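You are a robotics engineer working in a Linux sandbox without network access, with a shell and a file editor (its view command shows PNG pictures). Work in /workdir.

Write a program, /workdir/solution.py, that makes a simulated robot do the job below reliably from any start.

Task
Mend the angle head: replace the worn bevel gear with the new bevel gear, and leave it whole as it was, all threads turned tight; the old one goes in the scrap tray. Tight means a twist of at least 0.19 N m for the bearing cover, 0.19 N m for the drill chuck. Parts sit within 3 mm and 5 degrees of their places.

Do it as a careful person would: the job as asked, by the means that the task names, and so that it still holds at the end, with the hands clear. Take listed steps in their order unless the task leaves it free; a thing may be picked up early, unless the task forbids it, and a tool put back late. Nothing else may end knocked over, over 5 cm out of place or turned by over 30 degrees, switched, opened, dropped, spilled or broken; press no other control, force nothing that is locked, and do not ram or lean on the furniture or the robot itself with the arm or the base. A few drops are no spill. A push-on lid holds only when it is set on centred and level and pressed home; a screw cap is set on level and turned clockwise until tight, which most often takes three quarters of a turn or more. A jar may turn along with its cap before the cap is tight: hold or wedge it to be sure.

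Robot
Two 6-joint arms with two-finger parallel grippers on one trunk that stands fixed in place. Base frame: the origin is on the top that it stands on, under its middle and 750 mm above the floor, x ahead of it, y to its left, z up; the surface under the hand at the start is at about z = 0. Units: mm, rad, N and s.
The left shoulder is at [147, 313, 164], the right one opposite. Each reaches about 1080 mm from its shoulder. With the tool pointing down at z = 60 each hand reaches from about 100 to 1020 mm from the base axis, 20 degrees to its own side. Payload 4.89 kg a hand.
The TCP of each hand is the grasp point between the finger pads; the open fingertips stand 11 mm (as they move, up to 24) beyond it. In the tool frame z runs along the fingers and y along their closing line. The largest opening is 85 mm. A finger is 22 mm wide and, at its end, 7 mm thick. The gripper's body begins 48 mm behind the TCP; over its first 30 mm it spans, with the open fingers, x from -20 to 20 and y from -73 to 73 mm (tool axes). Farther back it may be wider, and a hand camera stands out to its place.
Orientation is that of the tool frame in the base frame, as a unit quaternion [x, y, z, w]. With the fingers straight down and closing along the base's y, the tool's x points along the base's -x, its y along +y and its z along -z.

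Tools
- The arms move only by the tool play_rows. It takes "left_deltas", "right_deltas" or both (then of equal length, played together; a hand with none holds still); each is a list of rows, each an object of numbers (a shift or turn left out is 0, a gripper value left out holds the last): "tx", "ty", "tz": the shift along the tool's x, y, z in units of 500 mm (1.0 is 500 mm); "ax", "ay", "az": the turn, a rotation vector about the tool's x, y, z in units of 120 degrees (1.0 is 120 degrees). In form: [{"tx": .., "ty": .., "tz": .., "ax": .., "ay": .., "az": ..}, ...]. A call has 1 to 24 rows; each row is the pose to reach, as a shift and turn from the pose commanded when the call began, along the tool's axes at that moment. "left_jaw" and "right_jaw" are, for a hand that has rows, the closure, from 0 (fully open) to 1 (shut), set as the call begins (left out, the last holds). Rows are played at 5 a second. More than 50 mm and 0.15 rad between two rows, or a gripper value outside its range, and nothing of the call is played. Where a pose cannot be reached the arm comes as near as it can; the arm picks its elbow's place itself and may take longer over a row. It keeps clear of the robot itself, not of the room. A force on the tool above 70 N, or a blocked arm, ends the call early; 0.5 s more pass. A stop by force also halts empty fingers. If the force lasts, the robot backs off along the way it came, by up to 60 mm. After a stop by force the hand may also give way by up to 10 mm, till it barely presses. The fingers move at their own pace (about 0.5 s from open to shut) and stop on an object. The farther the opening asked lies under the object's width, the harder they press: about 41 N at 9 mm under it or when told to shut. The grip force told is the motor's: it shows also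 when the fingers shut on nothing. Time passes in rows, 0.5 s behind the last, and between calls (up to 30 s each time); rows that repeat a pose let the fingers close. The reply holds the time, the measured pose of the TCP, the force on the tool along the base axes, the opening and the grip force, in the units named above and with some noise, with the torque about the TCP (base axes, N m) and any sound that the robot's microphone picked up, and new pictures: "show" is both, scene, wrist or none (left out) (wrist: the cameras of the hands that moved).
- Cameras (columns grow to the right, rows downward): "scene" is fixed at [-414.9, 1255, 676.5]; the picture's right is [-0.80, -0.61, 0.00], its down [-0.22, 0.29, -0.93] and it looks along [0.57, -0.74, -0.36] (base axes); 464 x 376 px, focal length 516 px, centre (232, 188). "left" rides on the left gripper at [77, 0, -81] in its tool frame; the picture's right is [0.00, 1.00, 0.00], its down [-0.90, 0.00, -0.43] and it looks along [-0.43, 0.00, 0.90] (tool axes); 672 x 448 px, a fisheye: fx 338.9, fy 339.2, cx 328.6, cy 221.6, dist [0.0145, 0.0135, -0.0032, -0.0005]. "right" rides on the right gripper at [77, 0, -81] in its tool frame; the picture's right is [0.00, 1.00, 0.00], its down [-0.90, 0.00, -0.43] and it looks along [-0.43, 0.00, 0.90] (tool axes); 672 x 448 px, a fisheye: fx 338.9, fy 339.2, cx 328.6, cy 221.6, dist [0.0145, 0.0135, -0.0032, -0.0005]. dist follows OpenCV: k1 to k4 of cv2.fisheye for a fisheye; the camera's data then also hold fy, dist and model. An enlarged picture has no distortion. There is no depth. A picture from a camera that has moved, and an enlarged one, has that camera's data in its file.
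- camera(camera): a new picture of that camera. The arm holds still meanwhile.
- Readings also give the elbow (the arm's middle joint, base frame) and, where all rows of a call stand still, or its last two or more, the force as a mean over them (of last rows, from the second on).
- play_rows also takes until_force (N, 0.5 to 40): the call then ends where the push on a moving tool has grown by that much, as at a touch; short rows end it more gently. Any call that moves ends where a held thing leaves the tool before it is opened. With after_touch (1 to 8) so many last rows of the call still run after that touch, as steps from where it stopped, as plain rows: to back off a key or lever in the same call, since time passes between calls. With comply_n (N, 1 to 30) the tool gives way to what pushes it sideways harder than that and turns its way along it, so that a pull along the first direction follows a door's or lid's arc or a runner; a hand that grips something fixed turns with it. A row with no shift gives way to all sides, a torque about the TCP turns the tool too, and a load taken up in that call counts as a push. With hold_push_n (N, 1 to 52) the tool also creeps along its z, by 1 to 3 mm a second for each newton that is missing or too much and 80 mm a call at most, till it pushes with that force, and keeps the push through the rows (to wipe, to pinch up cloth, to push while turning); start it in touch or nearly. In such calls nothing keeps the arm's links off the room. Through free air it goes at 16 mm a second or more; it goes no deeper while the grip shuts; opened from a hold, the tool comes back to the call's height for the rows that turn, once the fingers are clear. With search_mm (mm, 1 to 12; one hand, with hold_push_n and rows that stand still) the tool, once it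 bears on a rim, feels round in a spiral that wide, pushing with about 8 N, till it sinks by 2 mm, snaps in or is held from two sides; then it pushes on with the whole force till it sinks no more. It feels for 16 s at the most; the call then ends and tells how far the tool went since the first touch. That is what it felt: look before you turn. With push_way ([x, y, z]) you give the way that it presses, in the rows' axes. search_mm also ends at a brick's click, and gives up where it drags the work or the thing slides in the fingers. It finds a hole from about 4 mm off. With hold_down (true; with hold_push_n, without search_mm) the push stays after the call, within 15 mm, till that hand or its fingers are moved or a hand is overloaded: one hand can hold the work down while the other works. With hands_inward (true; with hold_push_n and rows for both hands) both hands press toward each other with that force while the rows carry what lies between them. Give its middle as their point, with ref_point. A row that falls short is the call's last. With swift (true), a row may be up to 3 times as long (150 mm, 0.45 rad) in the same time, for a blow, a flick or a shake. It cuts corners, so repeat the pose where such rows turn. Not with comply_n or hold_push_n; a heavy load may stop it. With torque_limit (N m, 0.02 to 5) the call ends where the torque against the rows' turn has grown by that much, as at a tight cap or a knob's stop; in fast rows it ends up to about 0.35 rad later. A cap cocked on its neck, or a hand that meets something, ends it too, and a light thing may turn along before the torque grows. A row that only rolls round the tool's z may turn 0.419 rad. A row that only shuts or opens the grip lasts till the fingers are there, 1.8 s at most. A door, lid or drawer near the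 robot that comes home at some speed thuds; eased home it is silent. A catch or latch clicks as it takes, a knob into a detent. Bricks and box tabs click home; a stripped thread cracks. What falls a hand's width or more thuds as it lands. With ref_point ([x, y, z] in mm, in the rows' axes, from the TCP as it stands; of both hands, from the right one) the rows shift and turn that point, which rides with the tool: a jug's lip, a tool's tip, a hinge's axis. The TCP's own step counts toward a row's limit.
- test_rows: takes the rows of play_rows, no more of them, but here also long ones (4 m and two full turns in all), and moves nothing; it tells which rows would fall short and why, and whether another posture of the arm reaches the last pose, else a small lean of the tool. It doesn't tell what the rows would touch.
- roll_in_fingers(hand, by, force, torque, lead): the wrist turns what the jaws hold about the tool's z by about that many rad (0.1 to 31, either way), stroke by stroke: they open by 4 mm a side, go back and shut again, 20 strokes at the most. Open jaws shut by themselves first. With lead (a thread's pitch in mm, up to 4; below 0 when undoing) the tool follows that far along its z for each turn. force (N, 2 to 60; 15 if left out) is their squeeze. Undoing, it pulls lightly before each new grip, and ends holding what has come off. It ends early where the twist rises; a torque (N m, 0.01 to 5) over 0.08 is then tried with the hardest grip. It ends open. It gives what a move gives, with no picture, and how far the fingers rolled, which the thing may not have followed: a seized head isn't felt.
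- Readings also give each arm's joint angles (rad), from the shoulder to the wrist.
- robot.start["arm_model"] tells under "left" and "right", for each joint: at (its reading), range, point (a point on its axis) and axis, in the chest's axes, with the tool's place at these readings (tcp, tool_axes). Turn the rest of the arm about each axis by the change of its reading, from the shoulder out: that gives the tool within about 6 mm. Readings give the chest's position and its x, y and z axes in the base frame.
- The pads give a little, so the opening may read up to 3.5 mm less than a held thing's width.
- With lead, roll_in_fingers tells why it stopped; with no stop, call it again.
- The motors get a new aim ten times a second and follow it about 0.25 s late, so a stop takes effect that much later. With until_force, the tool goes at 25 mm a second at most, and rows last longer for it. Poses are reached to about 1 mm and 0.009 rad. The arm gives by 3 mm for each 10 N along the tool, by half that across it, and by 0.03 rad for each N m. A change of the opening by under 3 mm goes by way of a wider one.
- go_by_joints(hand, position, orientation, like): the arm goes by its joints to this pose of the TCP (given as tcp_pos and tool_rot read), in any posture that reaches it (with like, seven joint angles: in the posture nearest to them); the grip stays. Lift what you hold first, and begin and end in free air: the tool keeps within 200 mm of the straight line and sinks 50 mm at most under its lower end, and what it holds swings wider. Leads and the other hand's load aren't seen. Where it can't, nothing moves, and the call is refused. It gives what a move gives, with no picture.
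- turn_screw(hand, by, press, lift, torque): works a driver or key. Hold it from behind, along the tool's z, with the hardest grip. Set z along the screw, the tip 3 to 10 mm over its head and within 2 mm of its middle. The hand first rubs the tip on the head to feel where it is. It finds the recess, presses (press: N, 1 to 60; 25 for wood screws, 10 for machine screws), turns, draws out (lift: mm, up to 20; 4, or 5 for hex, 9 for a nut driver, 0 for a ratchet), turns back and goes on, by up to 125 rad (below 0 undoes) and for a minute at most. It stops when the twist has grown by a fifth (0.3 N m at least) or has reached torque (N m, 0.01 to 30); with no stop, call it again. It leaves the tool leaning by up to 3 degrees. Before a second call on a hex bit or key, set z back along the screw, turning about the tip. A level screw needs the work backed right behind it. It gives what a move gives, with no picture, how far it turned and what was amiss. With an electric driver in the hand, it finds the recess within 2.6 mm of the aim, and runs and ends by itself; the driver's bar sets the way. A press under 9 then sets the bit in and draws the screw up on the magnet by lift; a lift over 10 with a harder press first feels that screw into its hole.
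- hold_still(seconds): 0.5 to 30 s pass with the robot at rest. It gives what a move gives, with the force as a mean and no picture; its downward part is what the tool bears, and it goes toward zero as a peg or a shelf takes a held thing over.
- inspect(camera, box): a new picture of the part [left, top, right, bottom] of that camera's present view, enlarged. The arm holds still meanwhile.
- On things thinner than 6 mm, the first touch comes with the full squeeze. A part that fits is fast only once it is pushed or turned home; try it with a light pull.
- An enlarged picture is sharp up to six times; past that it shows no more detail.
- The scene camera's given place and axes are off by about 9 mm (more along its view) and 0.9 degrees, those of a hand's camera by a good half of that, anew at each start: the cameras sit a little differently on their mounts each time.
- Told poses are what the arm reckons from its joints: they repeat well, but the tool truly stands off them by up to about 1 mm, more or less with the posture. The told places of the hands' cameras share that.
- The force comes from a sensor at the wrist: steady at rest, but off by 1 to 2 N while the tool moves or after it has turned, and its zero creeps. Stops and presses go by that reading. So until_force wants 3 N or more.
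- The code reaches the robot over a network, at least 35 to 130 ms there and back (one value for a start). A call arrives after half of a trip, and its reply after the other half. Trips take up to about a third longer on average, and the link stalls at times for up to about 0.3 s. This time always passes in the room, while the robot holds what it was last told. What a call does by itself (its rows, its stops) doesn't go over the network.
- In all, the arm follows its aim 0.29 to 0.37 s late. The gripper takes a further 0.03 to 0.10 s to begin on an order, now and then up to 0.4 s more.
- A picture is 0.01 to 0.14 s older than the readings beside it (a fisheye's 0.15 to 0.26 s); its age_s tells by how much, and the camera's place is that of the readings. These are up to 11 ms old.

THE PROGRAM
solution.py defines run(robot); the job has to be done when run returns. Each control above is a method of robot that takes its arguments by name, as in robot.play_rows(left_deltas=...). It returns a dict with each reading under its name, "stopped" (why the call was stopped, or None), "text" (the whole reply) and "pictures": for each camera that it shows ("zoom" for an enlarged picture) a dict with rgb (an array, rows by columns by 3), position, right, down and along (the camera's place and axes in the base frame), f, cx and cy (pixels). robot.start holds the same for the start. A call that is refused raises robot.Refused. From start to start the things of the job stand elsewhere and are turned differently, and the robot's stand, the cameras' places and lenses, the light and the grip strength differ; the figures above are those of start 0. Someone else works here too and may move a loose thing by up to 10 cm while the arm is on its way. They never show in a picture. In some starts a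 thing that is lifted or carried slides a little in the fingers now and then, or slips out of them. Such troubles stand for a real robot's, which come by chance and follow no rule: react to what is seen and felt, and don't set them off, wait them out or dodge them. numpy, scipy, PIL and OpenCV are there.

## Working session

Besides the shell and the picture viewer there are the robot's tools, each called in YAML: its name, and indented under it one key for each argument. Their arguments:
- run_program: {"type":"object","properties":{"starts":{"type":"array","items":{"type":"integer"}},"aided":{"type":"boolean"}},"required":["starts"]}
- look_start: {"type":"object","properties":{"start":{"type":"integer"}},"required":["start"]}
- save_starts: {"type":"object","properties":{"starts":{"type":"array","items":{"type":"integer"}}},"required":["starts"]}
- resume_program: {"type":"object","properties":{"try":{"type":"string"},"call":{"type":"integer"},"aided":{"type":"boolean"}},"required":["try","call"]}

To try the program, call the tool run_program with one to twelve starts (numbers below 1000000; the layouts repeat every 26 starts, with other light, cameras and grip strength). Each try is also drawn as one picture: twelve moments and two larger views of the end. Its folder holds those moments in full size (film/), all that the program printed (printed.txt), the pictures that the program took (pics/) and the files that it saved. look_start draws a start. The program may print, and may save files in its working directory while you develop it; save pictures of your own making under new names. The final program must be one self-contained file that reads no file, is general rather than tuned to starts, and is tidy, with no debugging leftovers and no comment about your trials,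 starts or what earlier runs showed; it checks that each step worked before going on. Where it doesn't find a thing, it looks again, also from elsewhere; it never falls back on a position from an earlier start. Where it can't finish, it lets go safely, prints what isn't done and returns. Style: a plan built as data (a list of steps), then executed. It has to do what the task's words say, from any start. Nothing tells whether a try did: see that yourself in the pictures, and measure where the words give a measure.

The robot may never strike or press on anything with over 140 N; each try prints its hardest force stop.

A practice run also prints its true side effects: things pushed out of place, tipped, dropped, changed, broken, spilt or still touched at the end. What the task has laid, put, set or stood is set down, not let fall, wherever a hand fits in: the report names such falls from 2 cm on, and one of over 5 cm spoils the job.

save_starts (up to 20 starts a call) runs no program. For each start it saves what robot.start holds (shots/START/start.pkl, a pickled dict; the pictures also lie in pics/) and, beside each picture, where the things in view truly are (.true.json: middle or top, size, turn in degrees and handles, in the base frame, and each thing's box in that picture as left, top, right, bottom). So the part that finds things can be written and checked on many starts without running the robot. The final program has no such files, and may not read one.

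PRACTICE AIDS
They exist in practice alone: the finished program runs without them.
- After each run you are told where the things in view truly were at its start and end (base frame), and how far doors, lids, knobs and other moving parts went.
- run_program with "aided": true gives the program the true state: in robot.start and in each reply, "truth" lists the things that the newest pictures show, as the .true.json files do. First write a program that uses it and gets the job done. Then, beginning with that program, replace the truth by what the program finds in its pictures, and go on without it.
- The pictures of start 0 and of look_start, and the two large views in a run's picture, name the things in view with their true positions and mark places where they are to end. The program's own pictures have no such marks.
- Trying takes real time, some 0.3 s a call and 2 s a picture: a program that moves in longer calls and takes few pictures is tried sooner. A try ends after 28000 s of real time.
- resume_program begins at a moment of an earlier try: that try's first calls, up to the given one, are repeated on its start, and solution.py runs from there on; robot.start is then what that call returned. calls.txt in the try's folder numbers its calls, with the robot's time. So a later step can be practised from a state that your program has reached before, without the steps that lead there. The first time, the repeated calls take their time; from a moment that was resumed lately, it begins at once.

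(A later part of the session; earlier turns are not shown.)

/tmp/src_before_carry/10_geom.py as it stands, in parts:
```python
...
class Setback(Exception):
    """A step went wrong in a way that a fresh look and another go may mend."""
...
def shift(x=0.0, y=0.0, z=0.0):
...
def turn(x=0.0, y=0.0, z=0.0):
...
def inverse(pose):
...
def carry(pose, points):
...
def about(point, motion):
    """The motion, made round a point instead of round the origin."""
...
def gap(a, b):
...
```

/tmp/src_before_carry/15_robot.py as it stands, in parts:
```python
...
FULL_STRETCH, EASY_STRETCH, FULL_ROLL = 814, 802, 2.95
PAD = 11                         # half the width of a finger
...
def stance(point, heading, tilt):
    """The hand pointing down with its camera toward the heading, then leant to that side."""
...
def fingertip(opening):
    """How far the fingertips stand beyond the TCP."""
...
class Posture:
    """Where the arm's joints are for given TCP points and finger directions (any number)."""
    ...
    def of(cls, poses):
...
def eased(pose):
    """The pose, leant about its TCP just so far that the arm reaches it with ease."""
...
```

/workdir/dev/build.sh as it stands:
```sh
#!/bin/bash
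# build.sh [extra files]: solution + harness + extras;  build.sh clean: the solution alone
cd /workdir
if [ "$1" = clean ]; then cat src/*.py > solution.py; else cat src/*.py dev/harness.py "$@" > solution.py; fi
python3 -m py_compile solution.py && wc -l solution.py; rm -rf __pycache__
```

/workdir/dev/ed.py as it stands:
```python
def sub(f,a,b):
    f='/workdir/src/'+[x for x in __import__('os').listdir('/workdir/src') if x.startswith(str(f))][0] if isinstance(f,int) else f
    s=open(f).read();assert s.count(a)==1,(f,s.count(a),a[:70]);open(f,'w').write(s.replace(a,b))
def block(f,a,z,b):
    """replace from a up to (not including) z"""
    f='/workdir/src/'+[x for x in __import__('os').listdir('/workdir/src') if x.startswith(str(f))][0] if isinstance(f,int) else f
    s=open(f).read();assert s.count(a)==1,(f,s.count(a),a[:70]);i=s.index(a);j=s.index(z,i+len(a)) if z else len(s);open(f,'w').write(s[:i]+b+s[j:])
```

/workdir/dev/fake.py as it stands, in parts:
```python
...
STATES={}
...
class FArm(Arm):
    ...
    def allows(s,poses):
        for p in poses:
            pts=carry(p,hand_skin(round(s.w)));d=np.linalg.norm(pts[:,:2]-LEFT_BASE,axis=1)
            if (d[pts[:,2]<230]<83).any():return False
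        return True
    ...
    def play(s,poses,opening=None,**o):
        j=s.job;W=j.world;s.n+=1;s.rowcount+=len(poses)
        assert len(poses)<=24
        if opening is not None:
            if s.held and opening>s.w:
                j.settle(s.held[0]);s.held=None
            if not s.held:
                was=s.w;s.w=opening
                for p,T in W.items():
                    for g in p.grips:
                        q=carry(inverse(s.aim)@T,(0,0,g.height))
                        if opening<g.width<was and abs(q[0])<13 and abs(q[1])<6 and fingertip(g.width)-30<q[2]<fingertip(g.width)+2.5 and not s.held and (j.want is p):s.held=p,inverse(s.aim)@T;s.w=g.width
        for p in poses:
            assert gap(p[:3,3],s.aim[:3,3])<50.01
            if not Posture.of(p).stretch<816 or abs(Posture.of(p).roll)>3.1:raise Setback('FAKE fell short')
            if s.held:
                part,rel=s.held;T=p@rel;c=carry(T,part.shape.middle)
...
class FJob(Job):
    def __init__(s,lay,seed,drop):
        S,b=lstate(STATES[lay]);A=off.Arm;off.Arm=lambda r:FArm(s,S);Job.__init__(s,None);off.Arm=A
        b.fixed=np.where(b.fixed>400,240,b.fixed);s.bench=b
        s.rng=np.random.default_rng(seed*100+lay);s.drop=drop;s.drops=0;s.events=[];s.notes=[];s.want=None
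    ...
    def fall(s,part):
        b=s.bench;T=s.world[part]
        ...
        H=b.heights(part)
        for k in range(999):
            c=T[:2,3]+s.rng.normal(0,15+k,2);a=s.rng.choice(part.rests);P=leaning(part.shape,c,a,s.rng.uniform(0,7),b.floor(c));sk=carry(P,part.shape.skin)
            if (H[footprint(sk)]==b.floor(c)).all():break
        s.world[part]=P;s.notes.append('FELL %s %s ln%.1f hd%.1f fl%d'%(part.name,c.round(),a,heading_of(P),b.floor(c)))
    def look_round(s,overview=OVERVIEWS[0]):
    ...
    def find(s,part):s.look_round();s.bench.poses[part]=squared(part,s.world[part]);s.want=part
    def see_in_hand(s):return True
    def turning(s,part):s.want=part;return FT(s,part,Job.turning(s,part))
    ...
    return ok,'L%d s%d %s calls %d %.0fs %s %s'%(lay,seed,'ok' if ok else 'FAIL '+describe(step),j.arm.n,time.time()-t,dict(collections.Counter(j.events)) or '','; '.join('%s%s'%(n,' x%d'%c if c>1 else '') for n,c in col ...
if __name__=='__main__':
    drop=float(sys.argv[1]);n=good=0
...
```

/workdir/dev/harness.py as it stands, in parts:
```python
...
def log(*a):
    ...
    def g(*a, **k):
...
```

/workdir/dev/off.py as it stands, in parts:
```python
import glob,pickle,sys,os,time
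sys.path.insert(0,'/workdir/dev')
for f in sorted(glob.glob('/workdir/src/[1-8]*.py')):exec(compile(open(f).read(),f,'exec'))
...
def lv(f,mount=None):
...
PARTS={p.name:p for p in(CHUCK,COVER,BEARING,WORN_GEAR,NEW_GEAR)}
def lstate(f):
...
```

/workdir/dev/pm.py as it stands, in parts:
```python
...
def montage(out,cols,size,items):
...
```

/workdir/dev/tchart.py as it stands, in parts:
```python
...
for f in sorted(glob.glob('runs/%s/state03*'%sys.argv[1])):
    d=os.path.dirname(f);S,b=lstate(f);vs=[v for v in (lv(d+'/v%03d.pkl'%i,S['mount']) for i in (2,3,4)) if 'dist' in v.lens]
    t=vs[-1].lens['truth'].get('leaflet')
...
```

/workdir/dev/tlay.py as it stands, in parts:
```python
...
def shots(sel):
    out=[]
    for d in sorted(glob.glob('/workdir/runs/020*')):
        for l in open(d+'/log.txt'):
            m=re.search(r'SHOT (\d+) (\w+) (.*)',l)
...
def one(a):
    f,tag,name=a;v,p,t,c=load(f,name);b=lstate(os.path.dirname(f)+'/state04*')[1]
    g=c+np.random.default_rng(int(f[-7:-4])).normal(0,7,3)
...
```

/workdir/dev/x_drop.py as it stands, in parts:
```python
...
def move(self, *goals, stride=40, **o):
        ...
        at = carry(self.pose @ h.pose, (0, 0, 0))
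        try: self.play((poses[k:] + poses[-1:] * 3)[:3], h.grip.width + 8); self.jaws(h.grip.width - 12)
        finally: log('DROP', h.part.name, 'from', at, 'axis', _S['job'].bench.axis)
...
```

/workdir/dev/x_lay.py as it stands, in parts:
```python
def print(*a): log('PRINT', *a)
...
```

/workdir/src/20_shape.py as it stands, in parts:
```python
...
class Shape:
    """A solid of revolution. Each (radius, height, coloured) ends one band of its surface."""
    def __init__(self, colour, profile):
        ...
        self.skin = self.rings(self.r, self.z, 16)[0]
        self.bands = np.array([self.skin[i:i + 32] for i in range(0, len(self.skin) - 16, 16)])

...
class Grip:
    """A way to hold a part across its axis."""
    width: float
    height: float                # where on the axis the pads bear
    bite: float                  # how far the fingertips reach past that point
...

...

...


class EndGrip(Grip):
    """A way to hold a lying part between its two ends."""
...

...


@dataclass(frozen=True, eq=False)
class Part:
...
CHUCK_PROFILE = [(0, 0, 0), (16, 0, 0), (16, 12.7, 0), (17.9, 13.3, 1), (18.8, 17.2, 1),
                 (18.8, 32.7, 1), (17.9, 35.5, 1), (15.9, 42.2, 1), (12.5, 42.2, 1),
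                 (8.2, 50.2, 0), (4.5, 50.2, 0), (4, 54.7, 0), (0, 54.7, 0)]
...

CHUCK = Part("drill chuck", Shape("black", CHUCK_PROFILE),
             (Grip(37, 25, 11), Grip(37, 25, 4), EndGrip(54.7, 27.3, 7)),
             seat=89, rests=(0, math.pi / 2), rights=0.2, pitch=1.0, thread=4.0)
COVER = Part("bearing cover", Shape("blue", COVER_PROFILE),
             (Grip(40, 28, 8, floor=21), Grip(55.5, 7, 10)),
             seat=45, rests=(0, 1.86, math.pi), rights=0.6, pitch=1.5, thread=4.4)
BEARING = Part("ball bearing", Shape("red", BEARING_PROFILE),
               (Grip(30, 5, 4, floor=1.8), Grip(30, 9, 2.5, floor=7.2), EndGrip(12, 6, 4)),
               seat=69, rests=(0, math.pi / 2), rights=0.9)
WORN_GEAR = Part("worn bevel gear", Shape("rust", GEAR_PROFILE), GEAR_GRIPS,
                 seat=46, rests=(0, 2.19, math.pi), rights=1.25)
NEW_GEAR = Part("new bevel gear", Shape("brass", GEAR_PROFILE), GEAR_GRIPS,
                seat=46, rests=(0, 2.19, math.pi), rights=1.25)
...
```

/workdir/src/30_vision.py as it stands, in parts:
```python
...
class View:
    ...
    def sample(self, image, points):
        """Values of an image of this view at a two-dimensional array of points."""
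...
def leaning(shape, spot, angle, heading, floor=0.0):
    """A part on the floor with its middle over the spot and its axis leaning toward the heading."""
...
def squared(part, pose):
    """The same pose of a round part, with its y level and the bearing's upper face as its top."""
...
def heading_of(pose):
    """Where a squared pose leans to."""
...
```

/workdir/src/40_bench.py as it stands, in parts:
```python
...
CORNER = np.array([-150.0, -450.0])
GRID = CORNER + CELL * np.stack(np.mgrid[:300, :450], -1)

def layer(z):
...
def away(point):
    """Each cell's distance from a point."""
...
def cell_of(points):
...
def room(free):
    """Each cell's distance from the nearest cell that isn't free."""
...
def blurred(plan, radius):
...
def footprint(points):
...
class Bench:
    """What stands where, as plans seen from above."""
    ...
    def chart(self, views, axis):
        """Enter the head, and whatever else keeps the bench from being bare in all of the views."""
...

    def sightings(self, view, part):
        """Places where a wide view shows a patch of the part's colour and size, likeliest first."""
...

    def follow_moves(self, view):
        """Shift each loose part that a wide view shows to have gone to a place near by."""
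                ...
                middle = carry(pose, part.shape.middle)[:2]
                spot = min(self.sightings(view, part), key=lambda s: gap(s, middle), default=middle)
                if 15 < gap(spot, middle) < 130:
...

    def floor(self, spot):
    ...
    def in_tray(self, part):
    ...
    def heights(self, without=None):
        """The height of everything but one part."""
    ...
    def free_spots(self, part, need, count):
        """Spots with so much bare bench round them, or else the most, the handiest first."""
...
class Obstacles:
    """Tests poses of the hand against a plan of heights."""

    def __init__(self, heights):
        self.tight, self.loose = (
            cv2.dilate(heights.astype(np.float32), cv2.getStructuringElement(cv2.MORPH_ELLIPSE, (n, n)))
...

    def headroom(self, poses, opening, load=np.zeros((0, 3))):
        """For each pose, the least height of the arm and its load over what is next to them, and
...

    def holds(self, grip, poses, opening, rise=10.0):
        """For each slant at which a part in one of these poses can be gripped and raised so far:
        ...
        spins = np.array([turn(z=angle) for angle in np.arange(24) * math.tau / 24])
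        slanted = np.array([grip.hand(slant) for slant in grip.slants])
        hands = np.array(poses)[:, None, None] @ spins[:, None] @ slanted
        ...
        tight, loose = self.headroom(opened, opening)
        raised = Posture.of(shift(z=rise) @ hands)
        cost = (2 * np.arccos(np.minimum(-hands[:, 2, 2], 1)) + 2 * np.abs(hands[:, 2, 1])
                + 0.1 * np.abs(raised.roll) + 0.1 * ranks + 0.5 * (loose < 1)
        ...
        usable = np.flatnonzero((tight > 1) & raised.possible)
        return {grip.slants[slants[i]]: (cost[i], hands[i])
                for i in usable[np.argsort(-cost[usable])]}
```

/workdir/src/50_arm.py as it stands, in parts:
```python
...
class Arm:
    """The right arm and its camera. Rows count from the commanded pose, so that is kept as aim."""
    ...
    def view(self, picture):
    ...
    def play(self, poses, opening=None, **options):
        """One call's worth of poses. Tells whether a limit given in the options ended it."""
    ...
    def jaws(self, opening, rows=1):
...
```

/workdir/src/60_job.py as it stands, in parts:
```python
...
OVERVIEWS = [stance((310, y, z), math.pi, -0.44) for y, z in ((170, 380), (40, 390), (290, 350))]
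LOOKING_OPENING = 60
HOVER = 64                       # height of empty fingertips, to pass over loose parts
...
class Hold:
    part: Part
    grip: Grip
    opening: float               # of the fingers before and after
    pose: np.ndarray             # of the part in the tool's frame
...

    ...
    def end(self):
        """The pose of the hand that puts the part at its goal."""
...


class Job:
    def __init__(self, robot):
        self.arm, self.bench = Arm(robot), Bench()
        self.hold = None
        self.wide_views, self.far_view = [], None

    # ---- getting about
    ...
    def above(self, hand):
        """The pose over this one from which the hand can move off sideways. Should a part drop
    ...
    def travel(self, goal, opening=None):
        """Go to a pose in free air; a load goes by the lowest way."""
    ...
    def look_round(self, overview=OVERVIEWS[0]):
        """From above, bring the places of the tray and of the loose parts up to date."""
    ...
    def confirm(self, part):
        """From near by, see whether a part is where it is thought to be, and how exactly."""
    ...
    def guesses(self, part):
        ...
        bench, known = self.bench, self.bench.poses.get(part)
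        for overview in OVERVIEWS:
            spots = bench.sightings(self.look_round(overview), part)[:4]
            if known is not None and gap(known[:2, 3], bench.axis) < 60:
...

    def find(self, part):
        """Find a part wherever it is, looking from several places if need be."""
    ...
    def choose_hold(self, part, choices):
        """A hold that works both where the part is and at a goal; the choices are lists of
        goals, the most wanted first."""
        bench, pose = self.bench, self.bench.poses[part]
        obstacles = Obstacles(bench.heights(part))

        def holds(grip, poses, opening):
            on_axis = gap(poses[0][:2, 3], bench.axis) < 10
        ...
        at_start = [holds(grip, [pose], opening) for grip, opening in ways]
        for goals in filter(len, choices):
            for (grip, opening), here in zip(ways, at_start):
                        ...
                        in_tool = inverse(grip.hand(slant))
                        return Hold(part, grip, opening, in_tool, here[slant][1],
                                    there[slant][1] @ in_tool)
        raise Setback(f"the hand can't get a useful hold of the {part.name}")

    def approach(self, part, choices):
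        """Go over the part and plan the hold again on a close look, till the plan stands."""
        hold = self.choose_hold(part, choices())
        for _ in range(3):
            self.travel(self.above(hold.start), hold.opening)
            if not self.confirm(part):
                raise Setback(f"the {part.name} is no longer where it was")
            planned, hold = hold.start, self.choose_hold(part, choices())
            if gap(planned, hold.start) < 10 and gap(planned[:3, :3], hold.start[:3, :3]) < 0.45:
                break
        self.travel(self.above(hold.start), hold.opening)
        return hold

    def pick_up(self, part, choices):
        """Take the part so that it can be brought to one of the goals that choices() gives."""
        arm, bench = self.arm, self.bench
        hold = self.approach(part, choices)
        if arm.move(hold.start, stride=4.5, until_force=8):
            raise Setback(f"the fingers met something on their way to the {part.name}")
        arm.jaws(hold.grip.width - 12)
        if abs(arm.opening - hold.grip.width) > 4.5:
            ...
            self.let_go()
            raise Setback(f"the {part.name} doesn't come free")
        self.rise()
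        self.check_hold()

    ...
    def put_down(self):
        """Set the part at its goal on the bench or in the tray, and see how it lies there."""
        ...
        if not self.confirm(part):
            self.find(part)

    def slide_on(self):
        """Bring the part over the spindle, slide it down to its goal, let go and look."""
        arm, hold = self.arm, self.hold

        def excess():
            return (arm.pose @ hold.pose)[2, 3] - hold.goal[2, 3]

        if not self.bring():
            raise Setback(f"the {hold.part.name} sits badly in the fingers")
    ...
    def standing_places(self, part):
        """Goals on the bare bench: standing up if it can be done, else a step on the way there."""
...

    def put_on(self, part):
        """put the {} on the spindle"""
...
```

View /workdir/view/a.png

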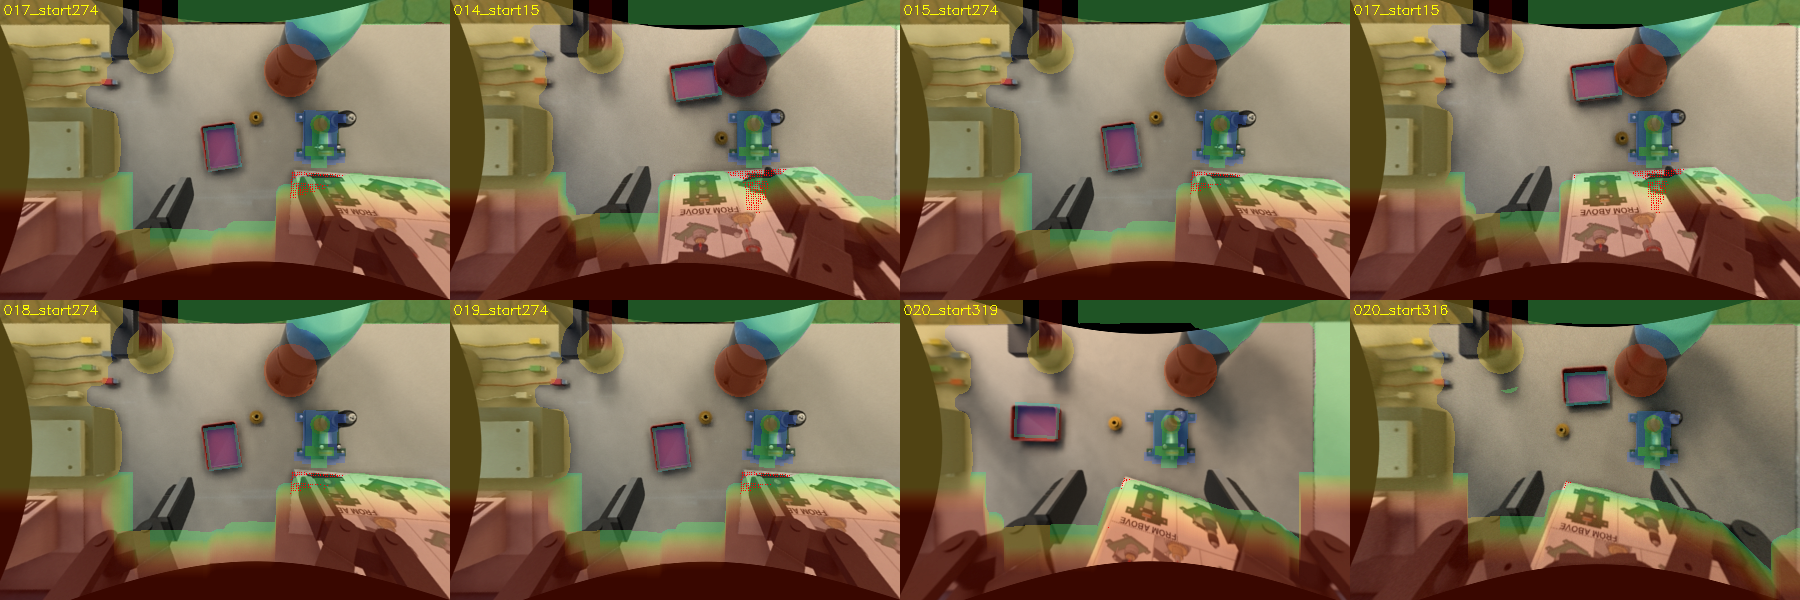

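```bash
cd /workdir; cat > dev/tsight.py <<'EOF'
import sys,re; sys.path.insert(0,'/workdir/dev')
from off import *
import collections
R=collections.defaultdict(list);it=[]
for d in sorted(glob.glob('/workdir/runs/020*')):
    S,b=lstate(d+'/state04*');b.chart([lv(d+'/v%03d.pkl'%i,S['mount']) for i in (2,3)],b.axis)
    for l in open(d+'/log.txt'):
        m=re.search(r'SHOT (\d+) far (.*)',l)
        if not m:continue
        v=lv(f'{d}/v{int(m[1])-1:03d}.pkl');p=PARTS[m[2]];c=v.lens['truth'][p.name]['centre'];b.poses[p]=shift(*b.axis)@shift(y=-40)
        if hasattr(b,'mask_robot'):b.mask_robot(v)
        s=b.sightings(v,p);r=next((i for i,x in enumerate(s) if gap(x,c[:2])<28),-1);R[p.name].append('%d/%d'%(r,len(s)))
        if (r<0 or r>2) and len(it)<12:
            im=v.sample(v.lens['rgb'],layer(18)).copy()
            for i,x in enumerate(s):cv2.putText(im,str(i),tuple(int(k) for k in cell_of(x)[::-1]),0,.4,(255,255,0))
            cv2.circle(im,tuple(int(k) for k in cell_of(c)[::-1]),10,(0,255,0));it.append((im,d[-3:]+p.name))
for k in R:print(k,*R[k])
if it:montage('a',4,450,it)
EOF
python3 dev/tsight.py
```

```text
drill chuck 1/19 0/21 1/22 0/23 1/15 0/21 0/17 0/17 0/16 0/19 0/22 0/16 0/23 0/24 0/27 0/26 1/19 1/19 0/19 0/22 3/14 2/18 1/18 1/19
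bearing cover 0/9 0/7 0/9 0/6 0/7 0/7 0/5 0/4 0/7 0/8 0/7 0/6 0/8 0/6 0/6 0/5 1/8 2/6 0/4 0/6 1/11 0/9 0/6 0/6
ball bearing -1/1 1/2 -1/1 -1/1 -1/1 -1/1 -1/0 -1/0 -1/1 -1/1 -1/1 -1/1 -1/2 -1/2 -1/1 -1/1 -1/1 -1/1 -1/0 -1/0 -1/1 -1/1
worn bevel gear 0/9 0/4 0/7 0/4 1/7 0/4 0/12 0/4 0/8 0/5 0/7 0/3 1/9 0/5 0/10 0/3 1/10 0/5 0/6 0/5 1/6 0/3
new bevel gear 0/1 0/1 0/1 0/1 0/1 -1/0 0/1 -1/0 0/1 0/1 0/1 0/1 0/1 0/1 0/1 0/1 0/1 0/1
```

```bash
cd /workdir; python3 - <<'EOF'
import sys; sys.path.insert(0,'/workdir/dev')
from ed import *
block(40,"    def sightings(","    def follow_moves",'''    def sightings(self, view, part, least=0.003):
        """Places where a wide view shows a patch of the part's colour and size, likeliest first."""
        shape = part.shape
        share = view.sample(view.shares[shape.colour] * view.clear, layer(min(shape.height, 20)))
        if shape.colour == "red":
            share[room(~self.tray) < 15] = 0
        score = blurred(share, 0.5 * shape.radius) - 1.3 * blurred(share, 1.4 * shape.radius)
        peaks = ((score == ndimage.maximum_filter(score, 13)) & (score > least)
                 & (room(self.clutter) < 15) & (self.robot <= 0))
        if part in self.poses:
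            score = score / (1 + away(self.poses[part][:2, 3]) / 200)
        return list(GRID[peaks][np.argsort(-score[peaks])])

''')
sub(40,"min(self.sightings(view, part), key","min(self.sightings(view, part, 0.08), key")
EOF
python3 dev/tsight.py
```

```text
drill chuck 1/22 0/27 0/32 0/30 1/24 0/22 0/24 0/24 0/29 0/24 0/26 0/22 0/26 0/21 0/32 0/24 1/26 0/20 0/23 0/23 1/26 1/22 1/31 1/20
bearing cover 0/7 0/8 0/10 0/8 0/9 0/7 0/7 0/6 0/10 0/9 0/11 0/7 0/13 0/8 0/5 0/6 0/7 0/7 0/7 0/8 0/8 0/8 0/6 0/7
ball bearing 2/3 1/3 -1/1 1/2 1/2 1/2 -1/0 0/1 -1/2 2/3 2/3 -1/1 -1/1 -1/1 -1/1 1/2 -1/1 1/2 -1/0 -1/2 -1/2 1/3
worn bevel gear 0/11 0/4 0/10 0/6 1/12 0/7 0/15 0/9 0/12 0/6 0/8 0/5 0/11 0/8 0/12 0/8 1/13 0/6 0/8 0/5 1/11 0/7
new bevel gear 0/6 0/4 0/7 0/9 0/8 -1/6 0/11 -1/6 0/11 0/11 0/6 0/8 0/10 0/7 0/11 0/8 0/9 0/11
```

View /workdir/view/a.png

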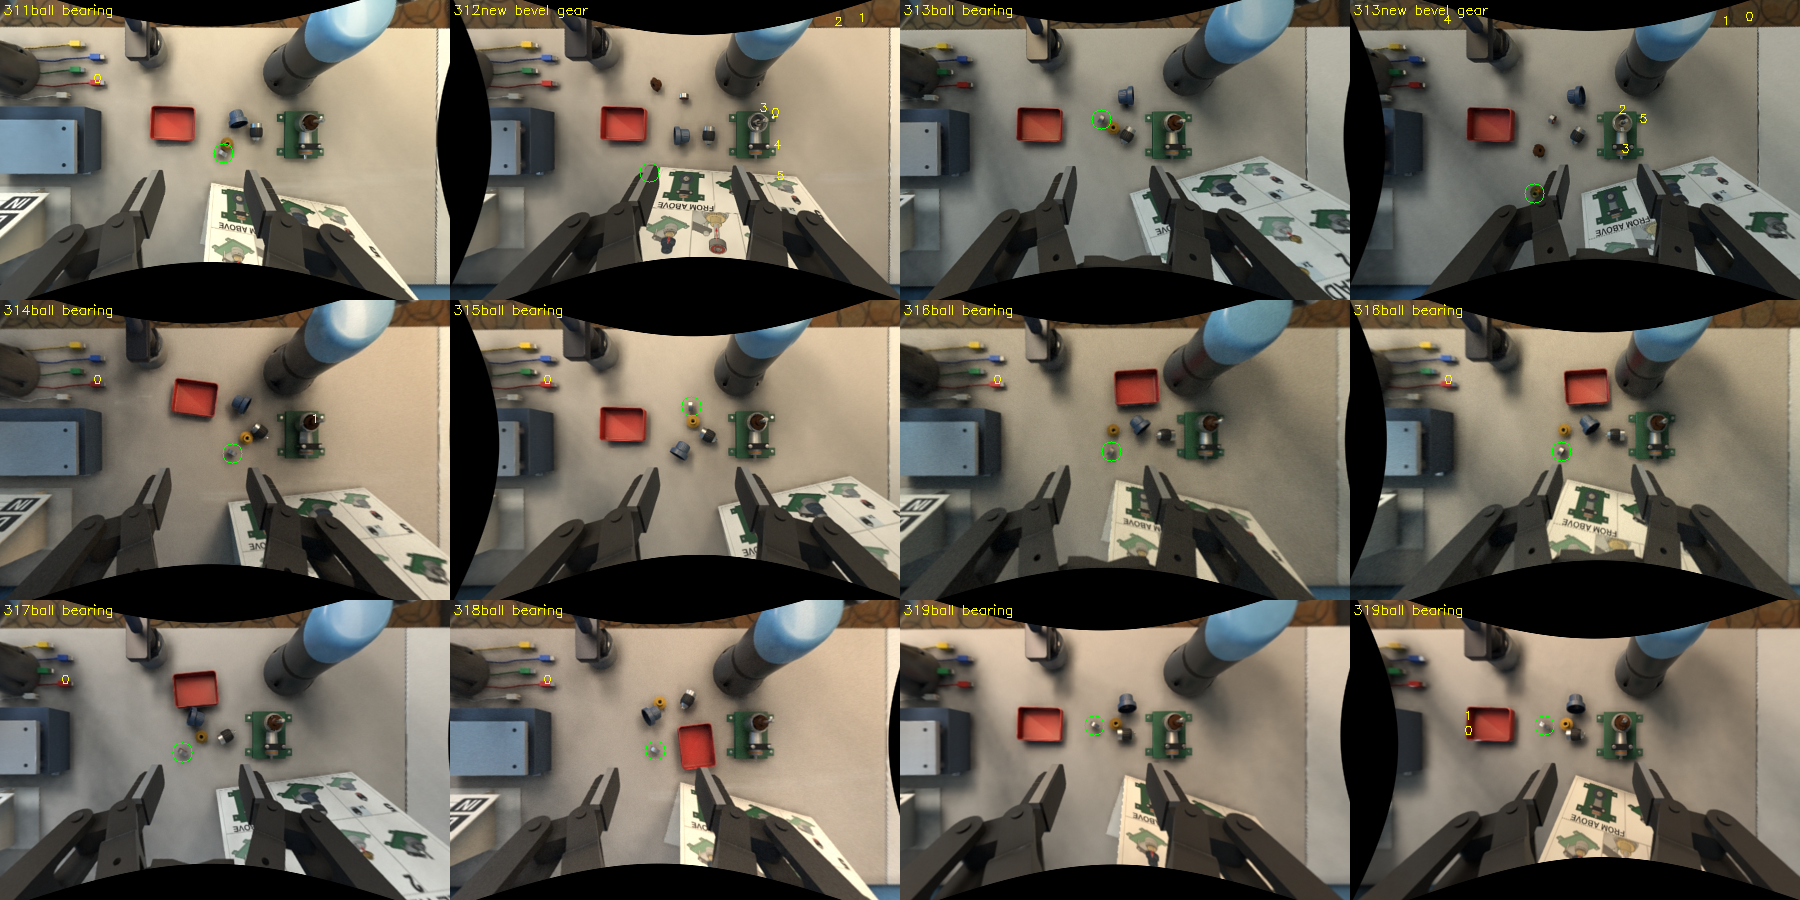

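```bash
cd /workdir; python3 - <<'EOF'
import sys; sys.path.insert(0,'/workdir/dev')
from ed import *
block(20,"class EndGrip(Grip):","@dataclass(frozen=True, eq=False)","")
sub(20,'''Shape("black", CHUCK_PROFILE),
             (Grip(37, 25, 11), Grip(37, 25, 4), EndGrip(54.7, 27.3, 7)),''','''Shape("black", CHUCK_PROFILE), (Grip(37, 25, 11), Grip(37, 25, 4)),''')
sub(20,", EndGrip(12, 6, 4))",")")
open('/workdir/src/40_bench.py','a').write('''
    def pinches(self, shape, pose):
        """Ways to nip a part from any side at all, the handiest first: the hand's pose, the
        part's width between the fingers, and their opening."""
        rings = np.arange(0, len(shape.r) - 0.9, 0.25), np.arange(len(shape.r))
        points = carry(pose, shape.rings(np.interp(*rings, shape.r), np.interp(*rings, shape.z), 48)[0])
        middle, options = carry(pose, shape.middle), []
        for x, y, heading in itertools.product((0, 0.4, -0.4), (0, 0.4, -0.4), HEADINGS):
            hand = eased(about(middle, turn(x, y)) @ stance(middle, heading, 0))
            seen = carry(inverse(hand), points)
            width = np.ptp(seen[:, 1])
            one, other = (seen[abs(seen[:, 1] - end) < 0.4] for end in (seen[:, 1].min(), seen[:, 1].max()))
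            skew = np.linalg.norm((one.mean(0) - other.mean(0))[::2]) / width
            depth = max(one[:, 2].min(), other[:, 2].min()) + 7 - fingertip(width)
            hand = hand @ shift(*(one.mean(0) + other.mean(0))[:2] / 2, depth)
            if skew < 0.6 and abs(one[:, 0].mean() - other[:, 0].mean()) < 2 * PAD:
                options += [(3 * skew + self.awkwardness(hand[None])[0] - 0.1 * slack, hand, width, width + slack)
                            for slack in (16, 8)]
        for cost, hand, width, opening in sorted(options, key=lambda option: option[0]):
            opened = hand @ shift(z=fingertip(width) - fingertip(opening))
            if cost < np.inf and self.headroom(opened[None], opening)[0] > 1:
                yield hand, width, opening


''')
block(40,"    def holds(self, grip","        slanted = ",'''    def awkwardness(self, hands, rise=10.0):
        """What it costs to grip with the hand in each of these poses and then rise so far."""
        raised = Posture.of(shift(z=rise) @ hands)
        failures = sum((np.linalg.norm(hands[:, :3, 3] - failed[:3, 3], axis=1) < 20)
                       & (np.linalg.norm(hands[:, :3, :3] - failed[:3, :3], axis=(1, 2)) < 0.6)
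                       for failed in self.failed)
        cost = (2 * np.arccos(np.minimum(-hands[:, 2, 2], 1)) + 2 * np.abs(hands[:, 2, 1]) + failures
                + 0.1 * np.abs(raised.roll) + 0.03 * np.maximum(raised.stretch - EASY_STRETCH, 0))
        return np.where(raised.possible & (failures < 2), cost, np.inf)

    def holds(self, grip, poses, opening, rise=10.0):
        """For each slant at which a part in one of these poses can be gripped and raised so far:
        a cost and the best pose of the hand."""
        spins = np.array([turn(z=heading) for heading in HEADINGS])
''')
block(40,"        raised = Posture.of(shift(z=rise) @ hands)\n        cost = (2","        return {grip.slants",'''        cost = self.awkwardness(hands, rise) + 0.1 * ranks + 0.5 * (loose < 1)
        usable = np.flatnonzero((tight > 1) & (cost < np.inf))
''')
sub(40,'''    """Tests poses of the hand against a plan of heights."""

    def __init__(self, heights):
''','''    """Tests poses of the hand against a plan of heights, and against the grips that have failed."""

    def __init__(self, heights, failed=()):
        self.failed = failed
''')
sub(40,"GRID = CORNER","HEADINGS = np.arange(24) * math.tau / 24\nGRID = CORNER")
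sub(60,"    grip: Grip\n","    width: float\n")
sub(60,"LOOKING_OPENING = 60","LOOKOUTS = [stance((140, 200, 330), math.pi, -0.3), stance((380, 150, 380), 0, 0.1)]\nLOOKING_OPENING = 60")
sub(60,'''        for overview in OVERVIEWS:
            spots =''','''        for overview in OVERVIEWS + LOOKOUTS:
            spots =''')
sub(60,"        self.hold = None\n        self.wide","        self.hold = None\n        self.failed = []             # poses of the hand at which a part couldn't be taken\n        self.wide")
sub(60,'''        obstacles = Obstacles(bench.heights(part))

        def holds''','''        obstacles = Obstacles(bench.heights(part), self.failed)

        def holds''')
sub(60,'''        goals, the most wanted first."""''','''        goals, the most wanted first. Failing that, one that gets the part out into the open."""''')
sub(60,'''Hold(part, grip, opening, in_tool, here[slant][1],
                                    there[slant][1] @ in_tool)
''','''Hold(part, grip.width, opening, in_tool, here[slant][1],
                                    there[slant][1] @ in_tool)
        foot = [*carry(pose, part.shape.middle)[:2], carry(pose, part.shape.skin)[:, 2].min()]
        moves = [shift(*spot) @ inverse(shift(*foot)) for spot in bench.free_spots(part, 130, 4)]
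        for hand, width, opening in obstacles.pinches(part.shape, pose):
            for move in moves:
                if obstacles.headroom((shift(z=8) @ move @ hand)[None], opening)[0] > 0:
                    return Hold(part, width, opening, inverse(hand) @ pose, hand, move @ pose)
''')
block(60,"    def approach(self","    def pick_up",'''    def approach(self, part, choices):
        """Go over the part and plan the hold again on a close look, till the plan stands. If a close
        look has failed here before and the part was found here again, the look from afar will do."""
        hold = self.choose_hold(part, choices())
        again = any(gap(hand[:3, 3], hold.start[:3, 3]) < 20 for hand in self.failed)
        self.failed.append(hold.start)
        for _ in range(3):
            self.travel(self.above(hold.start), hold.opening)
            if not self.confirm(part) and not again:
                raise Setback(f"the {part.name} is no longer where it was")
            planned, hold = self.failed.pop(), self.choose_hold(part, choices())
            self.failed.append(hold.start)
            if gap(planned, hold.start) < 10 and gap(planned[:3, :3], hold.start[:3, :3]) < 0.45:
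                break
        self.travel(self.above(hold.start), hold.opening)
        return hold

''')
s=open('/workdir/src/60_job.py').read().replace('hold.grip.width','hold.width');open('/workdir/src/60_job.py','w').write(s)
sub(60,'''doesn't come free")
''','''doesn't come free")
        self.failed.pop()
''')
F='/workdir/dev/fake.py'
block(F,"                for p,T in W.items():\n                    for g in p.grips:","        for p in poses:",'''                p=j.want
                if p and opening<was and hasattr(j,'last') and gap(j.last.start,s.aim)<1:s.held=p,inverse(s.aim)@W[p];s.w=j.last.width
''')
sub(F,"    def see_in_hand(s)",'''    def choose_hold(s,part,ch):
        s.last=h=Job.choose_hold(s,part,ch);s.want=part
        if all(h.width!=g.width for g in part.grips):s.notes.append('pinch')
        return h
    def see_in_hand(s)''')
block(F,"        for k in range(999):","        s.world[part]=P;s.notes",'''        ok=lambda P,c:(H[footprint(carry(P,part.shape.skin))]<=b.floor(c)).all()
        for k in range(999):
            c=T[:2,3]+s.rng.normal(0,15+k,2);a=s.rng.choice(part.rests);hd=s.rng.uniform(0,7);P=leaning(part.shape,c,a,hd,b.floor(c))
            if ok(P,c):break
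        w=hd+math.pi/2*s.rng.choice((-1,1))+s.rng.normal(0,.3);w=np.array([math.cos(w),math.sin(w)]);w*=-1 if w[1]>.3 else 1
        for k in range(int(s.rng.uniform(0,120)*(math.sin(a)+.2))):
            c2=c+2*w;Q=leaning(part.shape,c2,a,hd,b.floor(c2))
            if not(H[footprint(carry(Q,part.shape.skin))]<=8).all():break
            c=c2
            if ok(Q,c2):P=Q
        c=carry(P,part.shape.middle)[:2]
''')
sub(F,"        b.fixed=np.where(b.fixed>400,240,b.fixed);s.bench=b","        b.robot=Bench().robot;b.chart([lv(os.path.dirname(STATES[lay])+'/v%03d.pkl'%i,S['mount']) for i in (2,3)],b.axis);s.bench=b")
EOF
sed -i 's/h.grip.width/h.width/g' dev/harness.py dev/x_drop.py
(OPENBLAS_NUM_THREADS=1 Q=1 python3 dev/fake.py 0.5 "[1]" > /tmp/f1.txt 2>&1 &) ; time OPENBLAS_NUM_THREADS=1 Q=1 python3 dev/fake.py 0.5 "[2]" | cut -c1-330; sleep 20; cut -c1-330 /tmp/f1.txt
```

```text
L3 s2 FAIL take the ball bearing off and stand it aside calls 71 11s  FELL bearing cover [405. 259.] ln1.9 hd2.0 fl0; FELL ball bearing [186. 488.] ln1.6 hd-2.1 fl8; the hand can't get a useful hold of the ball bearing x5
L9 s2 FAIL take the ball bearing off and stand it aside calls 60 6s  FELL ball bearing [243. 251.] ln0.0 hd1.3 fl4; the hand can't get a useful hold of the ball bearing x5
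L14 s2 FAIL put the drill chuck on the spindle calls 123 11s  FELL drill chuck [262. 579.] ln0.0 hd2.5 fl0; FELL worn bevel gear [273. 431.] ln0.0 hd1.8 fl0; the hand can't get a useful hold of the drill chuck x6
L16 s2 FAIL take the drill chuck off and stand it aside calls 29 4s  FELL drill chuck [259. 407.] ln0.0 hd-2.3 fl8; the hand can't get a useful hold of the drill chuck x5
L17 s2 FAIL take the bearing cover off and stand it aside calls 47 10s  FELL drill chuck [234. 382.] ln0.0 hd1.5 fl0; FELL bearing cover [155. 486.] ln1.9 hd0.3 fl0; the hand can't get a useful hold of the bearing cover x5
21 of 26
L0 s1 FAIL take the ball bearing off and stand it aside calls 66 9s  FELL ball bearing [256. 154.] ln1.6 hd0.1 fl0; the hand can't get a useful hold of the ball bearing x5
L1 s1 FAIL take the ball bearing off and stand it aside calls 70 6s  FELL drill chuck [ 81. 168.] ln1.6 hd2.5 fl0; FELL ball bearing [269. 315.] ln0.0 hd-1.5 fl8; the hand can't get a useful hold of the ball bearing x5
L2 s1 FAIL put the ball bearing on the spindle calls 109 10s  FELL ball bearing [243. 407.] ln0.0 hd-0.9 fl8; FELL ball bearing [285. 249.] ln1.6 hd-2.8 fl0; the hand can't get a useful hold of the ball bearing x4
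L6 s1 FAIL put the ball bearing on the spindle calls 123 16s  FELL drill chuck [197. 257.] ln1.6 hd1.0 fl0; pinch x2; FELL ball bearing [380. 354.] ln1.6 hd-2.1 fl0; the hand can't get a useful hold of the ball bearing x5
L10 s1 FAIL put the ball bearing on the spindle calls 106 12s  FELL worn bevel gear [199. 247.] ln0.0 hd2.8 fl0; FELL ball bearing [270. 398.] ln1.6 hd0.0 fl8; the hand can't get a useful hold of the ball bearing x5
L14 s1 FAIL take the bearing cover off and stand it aside calls 43 9s  FELL drill chuck [227. 398.] ln0.0 hd0.3 fl0; FELL bearing cover [177. 620.] ln3.1 hd-0.5 fl0; the hand can't get a useful hold of the bearing cover x5
L20 s1 FAIL take the drill chuck off and stand it aside calls 27 6s  FELL drill chuck [239. 308.] ln1.6 hd2.6 fl8; the hand can't get a useful hold of the drill chuck x5
19 of 26
real	6m12.605s
user	6m3.092s
sys	0m0.271s
```

```bash
cd /workdir; python3 - <<'EOF'
import sys; sys.path.insert(0,'/workdir/dev')
from ed import *
block(40,"            hand = hand @ shift(*(one.mean(0)","        for cost, hand, width",'''            for aside in (0, -7, 7) * (skew < 0.6).item():
                offset = (one.mean(0) + other.mean(0))[:2] / 2 + (aside, 0)
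                if max(np.abs(end[:, 0] - offset[0]).min() for end in (one, other)) < PAD - 2:
                    nip = hand @ shift(*offset, depth)
                    cost = 3 * skew + 0.1 * abs(aside) + self.awkwardness(nip[None])[0]
                    options += [(cost, nip, width, width + 16), (cost + 0.8, nip, width, width + 8)]
''')
EOF
cat > dev/thold.py <<'EOF'
"""can a fallen part be taken? thold.py n"""
import os; os.environ['OPENBLAS_NUM_THREADS']='1'
import sys; sys.path.insert(0,'/workdir/dev')
from fake import *
import multiprocessing as mp
cv2.setNumThreads(1)
def case(i):
    j=FJob(i%26,i,0);b=j.bench;order=[CHUCK,COVER,BEARING,WORN_GEAR];part=order[i//26%4];b.poses[NEW_GEAR]=j.world[NEW_GEAR]
    for p in order[:order.index(part)]:b.poses[p]=j.world[p]=shift(*b.free_spots(p,68,1)[0])
    j.world[part]=shift(*b.axis,120)@shift(y=-j.rng.uniform(10,70));j.fall(part);b.poses[part]=squared(part,j.world[part]);return j,part
def go(i):
    j,part=case(i);b=j.bench;t=time.time()
    try:h=j.choose_hold(part,j.standing_places(part));return part.name,j.notes[-1][:5],time.time()-t,None,None
    except Setback:
        H=b.heights(part);im=cv2.applyColorMap(np.uint8(255*np.sqrt(np.clip(H/330,0,1))),cv2.COLORMAP_TURBO)[...,::-1].copy();im[b.heights()>H]=255
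        r,c=cell_of(b.poses[part][:3,3]);im=np.pad(im,((40,40),(40,40),(0,0)))[r:r+80,c:c+80]
        return part.name,'NONE',time.time()-t,cv2.resize(im,None,fx=3,fy=3,interpolation=0),'%d %s'%(i,j.notes[0].split(' ',2)[2][:28])
if __name__=='__main__':
    R=mp.Pool(2).map(go,range(int(sys.argv[1])));print(sorted(collections.Counter(r[:2] for r in R).items()),max(r[2] for r in R))
    montage('a',7,240,[r[3:] for r in R if r[4]][:28])
EOF
time python3 dev/thold.py 208
```

```text
[(('ball bearing', 'FELL '), 34), (('ball bearing', 'NONE'), 9), (('ball bearing', 'pinch'), 9), (('bearing cover', 'FELL '), 47), (('bearing cover', 'pinch'), 5), (('drill chuck', 'FELL '), 40), (('drill chuck', 'NONE'), 2), (('drill chuck', 'pinch'), 10), (('worn bevel gear', 'FELL '), 32), (('worn bevel gear', 'NONE'), 4), (('worn bevel gear', 'pinch'), 16)] 11.730323076248169
real	4m43.008s
user	8m24.300s
sys	0m0.654s
```

View /workdir/view/a.png

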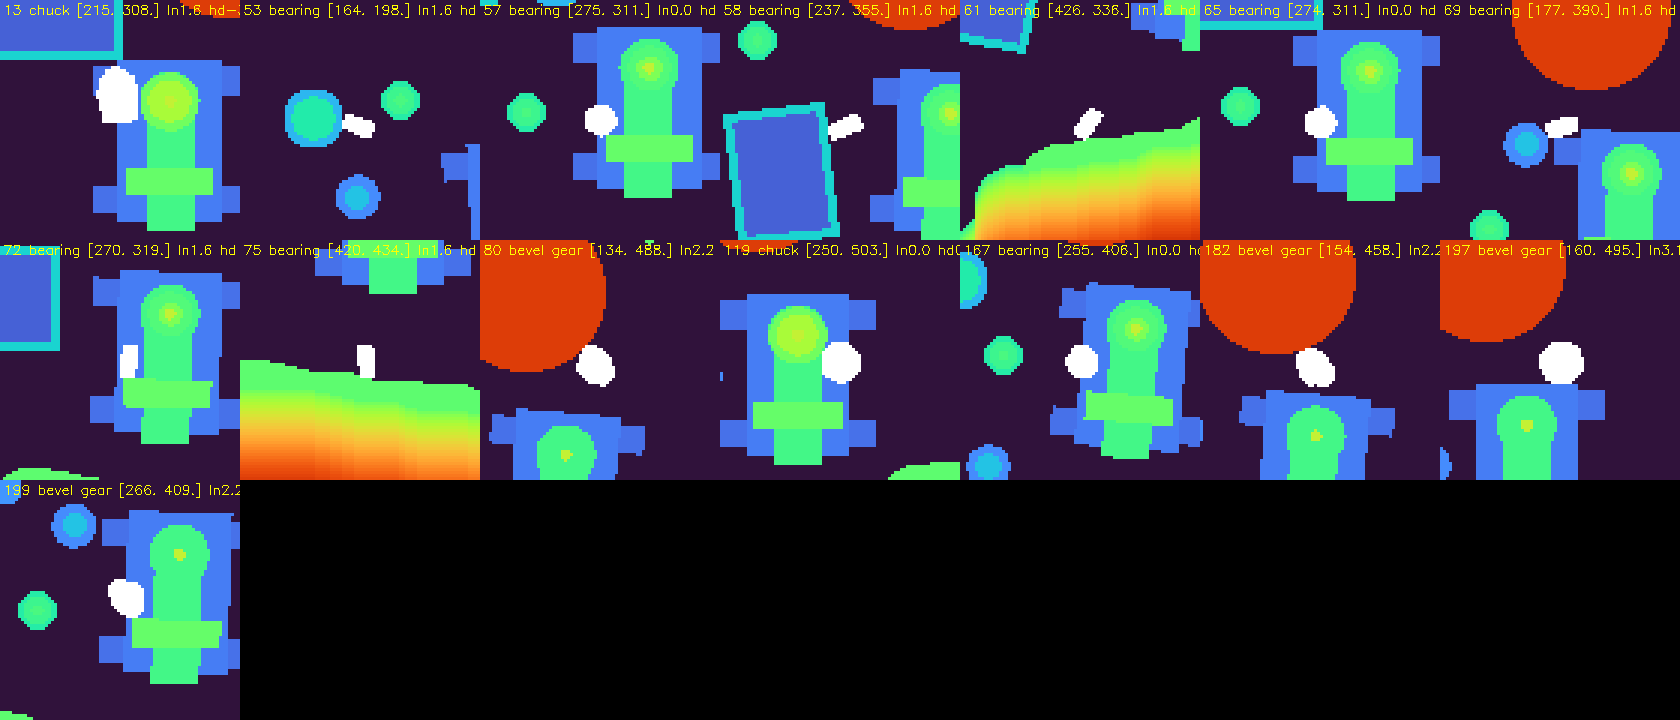

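```bash
cd /workdir; python3 - <<'EOF'
import sys; sys.path.insert(0,'/workdir/dev')
from ed import *
block(40,"    def pinches(self",None,'''    def pinches(self, shape, pose):
        """Ways to nip a part from any side at all, the handiest first: the hand's pose, the
        part's width between the fingers, and their opening."""
        middle, options = carry(pose, shape.middle), []
        for heading, tilt, cant in itertools.product(HEADINGS, (0, 0.3, -0.3, 0.6, -0.6), (0, 0.3, -0.3)):
            hand = eased(stance(middle, heading_of(pose) + heading, tilt) @ turn(x=cant))
            points = carry(inverse(hand) @ pose, shape.fine_skin)
            sides = points[:, 1].min(), points[:, 1].max()
            one, other = (points[np.abs(points[:, 1] - side) < 0.8] for side in sides)
            width = sides[1] - sides[0]
            skew = gap(one.mean(0)[::2], other.mean(0)[::2]) / width
            depth = max(one[:, 2].min(), other[:, 2].min()) + 8 - fingertip(width)
            for aside in (0, -7, 7):
                x = (one[:, 0].mean() + other[:, 0].mean()) / 2 + aside
                if skew < 0.6 and max(np.abs(patch[:, 0] - x).min() for patch in (one, other)) < PAD - 4:
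                    nip = hand @ shift(x, sum(sides) / 2, depth)
                    cost = 3 * skew + 0.1 * abs(aside) + self.awkwardness(nip[None])[0]
                    options += [(cost, nip, width, width + 16), (cost + 0.8, nip, width, width + 8)]
        for cost, hand, width, opening in sorted(options, key=lambda option: option[0]):
            opened = hand @ shift(z=fingertip(width) - fingertip(opening))
            if cost < np.inf and self.headroom(opened[None], opening)[0] > 1:
                yield hand, width, opening


''')
sub(20,"        self.bands = ",'''        knots = np.arange(0, len(self.r) - 0.9, 0.25), np.arange(len(self.r))
        self.fine_skin = self.rings(np.interp(*knots, self.r), np.interp(*knots, self.z), 48)[0]
        self.bands = ''')
sub(60,"filter(len, choices):","filter(len, choices if any(at_start) else ()):")
block(60,'''        self.find(part)
        if not bench.in_tray(part):''',"    def put_on",'''        self.find(part)
        for _ in range(4):
            if bench.in_tray(part):
                return
            self.pick_up(part, in_tray)
            self.put_down()
            self.look_round()
        raise Setback(f"the {part.name} isn't in the tray")

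''')
EOF
time python3 dev/thold.py 208
cat > dev/x_drop.py <<'EOF'

def print(*a): log('PRINT', *a); ('one' in a[0][:9]) and builtins.print(' '.join(a)[:70])
_D = {'rng': None, 'armed': False}
_att2 = attempt
def attempt(job, step):
    if _D['rng'] is None: _D['rng'] = np.random.default_rng(int(job.arm.lens['rgb'].sum()))
    _D['armed'] = _D['rng'].random() < 0.6
    return _att2(job, step)
_move = Arm.move
def move(self, *goals, stride=40, **o):
    h = _S['job'] and _S['job'].hold
    if h and stride == 30 and _D['armed'] and len(goals) > 4:
        _D['armed'] = False
        w = np.array([p[2, 3] for p in goals]); k = _D['rng'].choice(len(goals), p=w / w.sum())
        _move(self, *goals[:k + 1], stride=30)
        at = carry(self.pose @ h.pose, (0, 0, 0))
        try: self.play((list(goals[k + 1::2]) + [goals[-1]] * 3)[:2], h.width + 8); self.jaws(h.width - 12)
        finally: log('DROP', h.part.name, 'from', at, 'axis', _S['job'].bench.axis)
        raise Setback('dropped by the test')
    return _move(self, *goals, stride=stride, **o)
Arm.move = move
EOF
dev/build.sh dev/x_drop.py
```

```text
[(('ball bearing', 'FELL '), 35), (('ball bearing', 'NONE'), 1), (('ball bearing', 'pinch'), 16), (('bearing cover', 'FELL '), 47), (('bearing cover', 'NONE'), 1), (('bearing cover', 'pinch'), 4), (('drill chuck', 'FELL '), 40), (('drill chuck', 'NONE'), 3), (('drill chuck', 'pinch'), 9), (('worn bevel gear', 'FELL '), 32), (('worn bevel gear', 'NONE'), 2), (('worn bevel gear', 'pinch'), 18)] 11.823432207107544
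1685 solution.py
real	4m4.599s
user	7m36.002s
sys	0m0.563s
```

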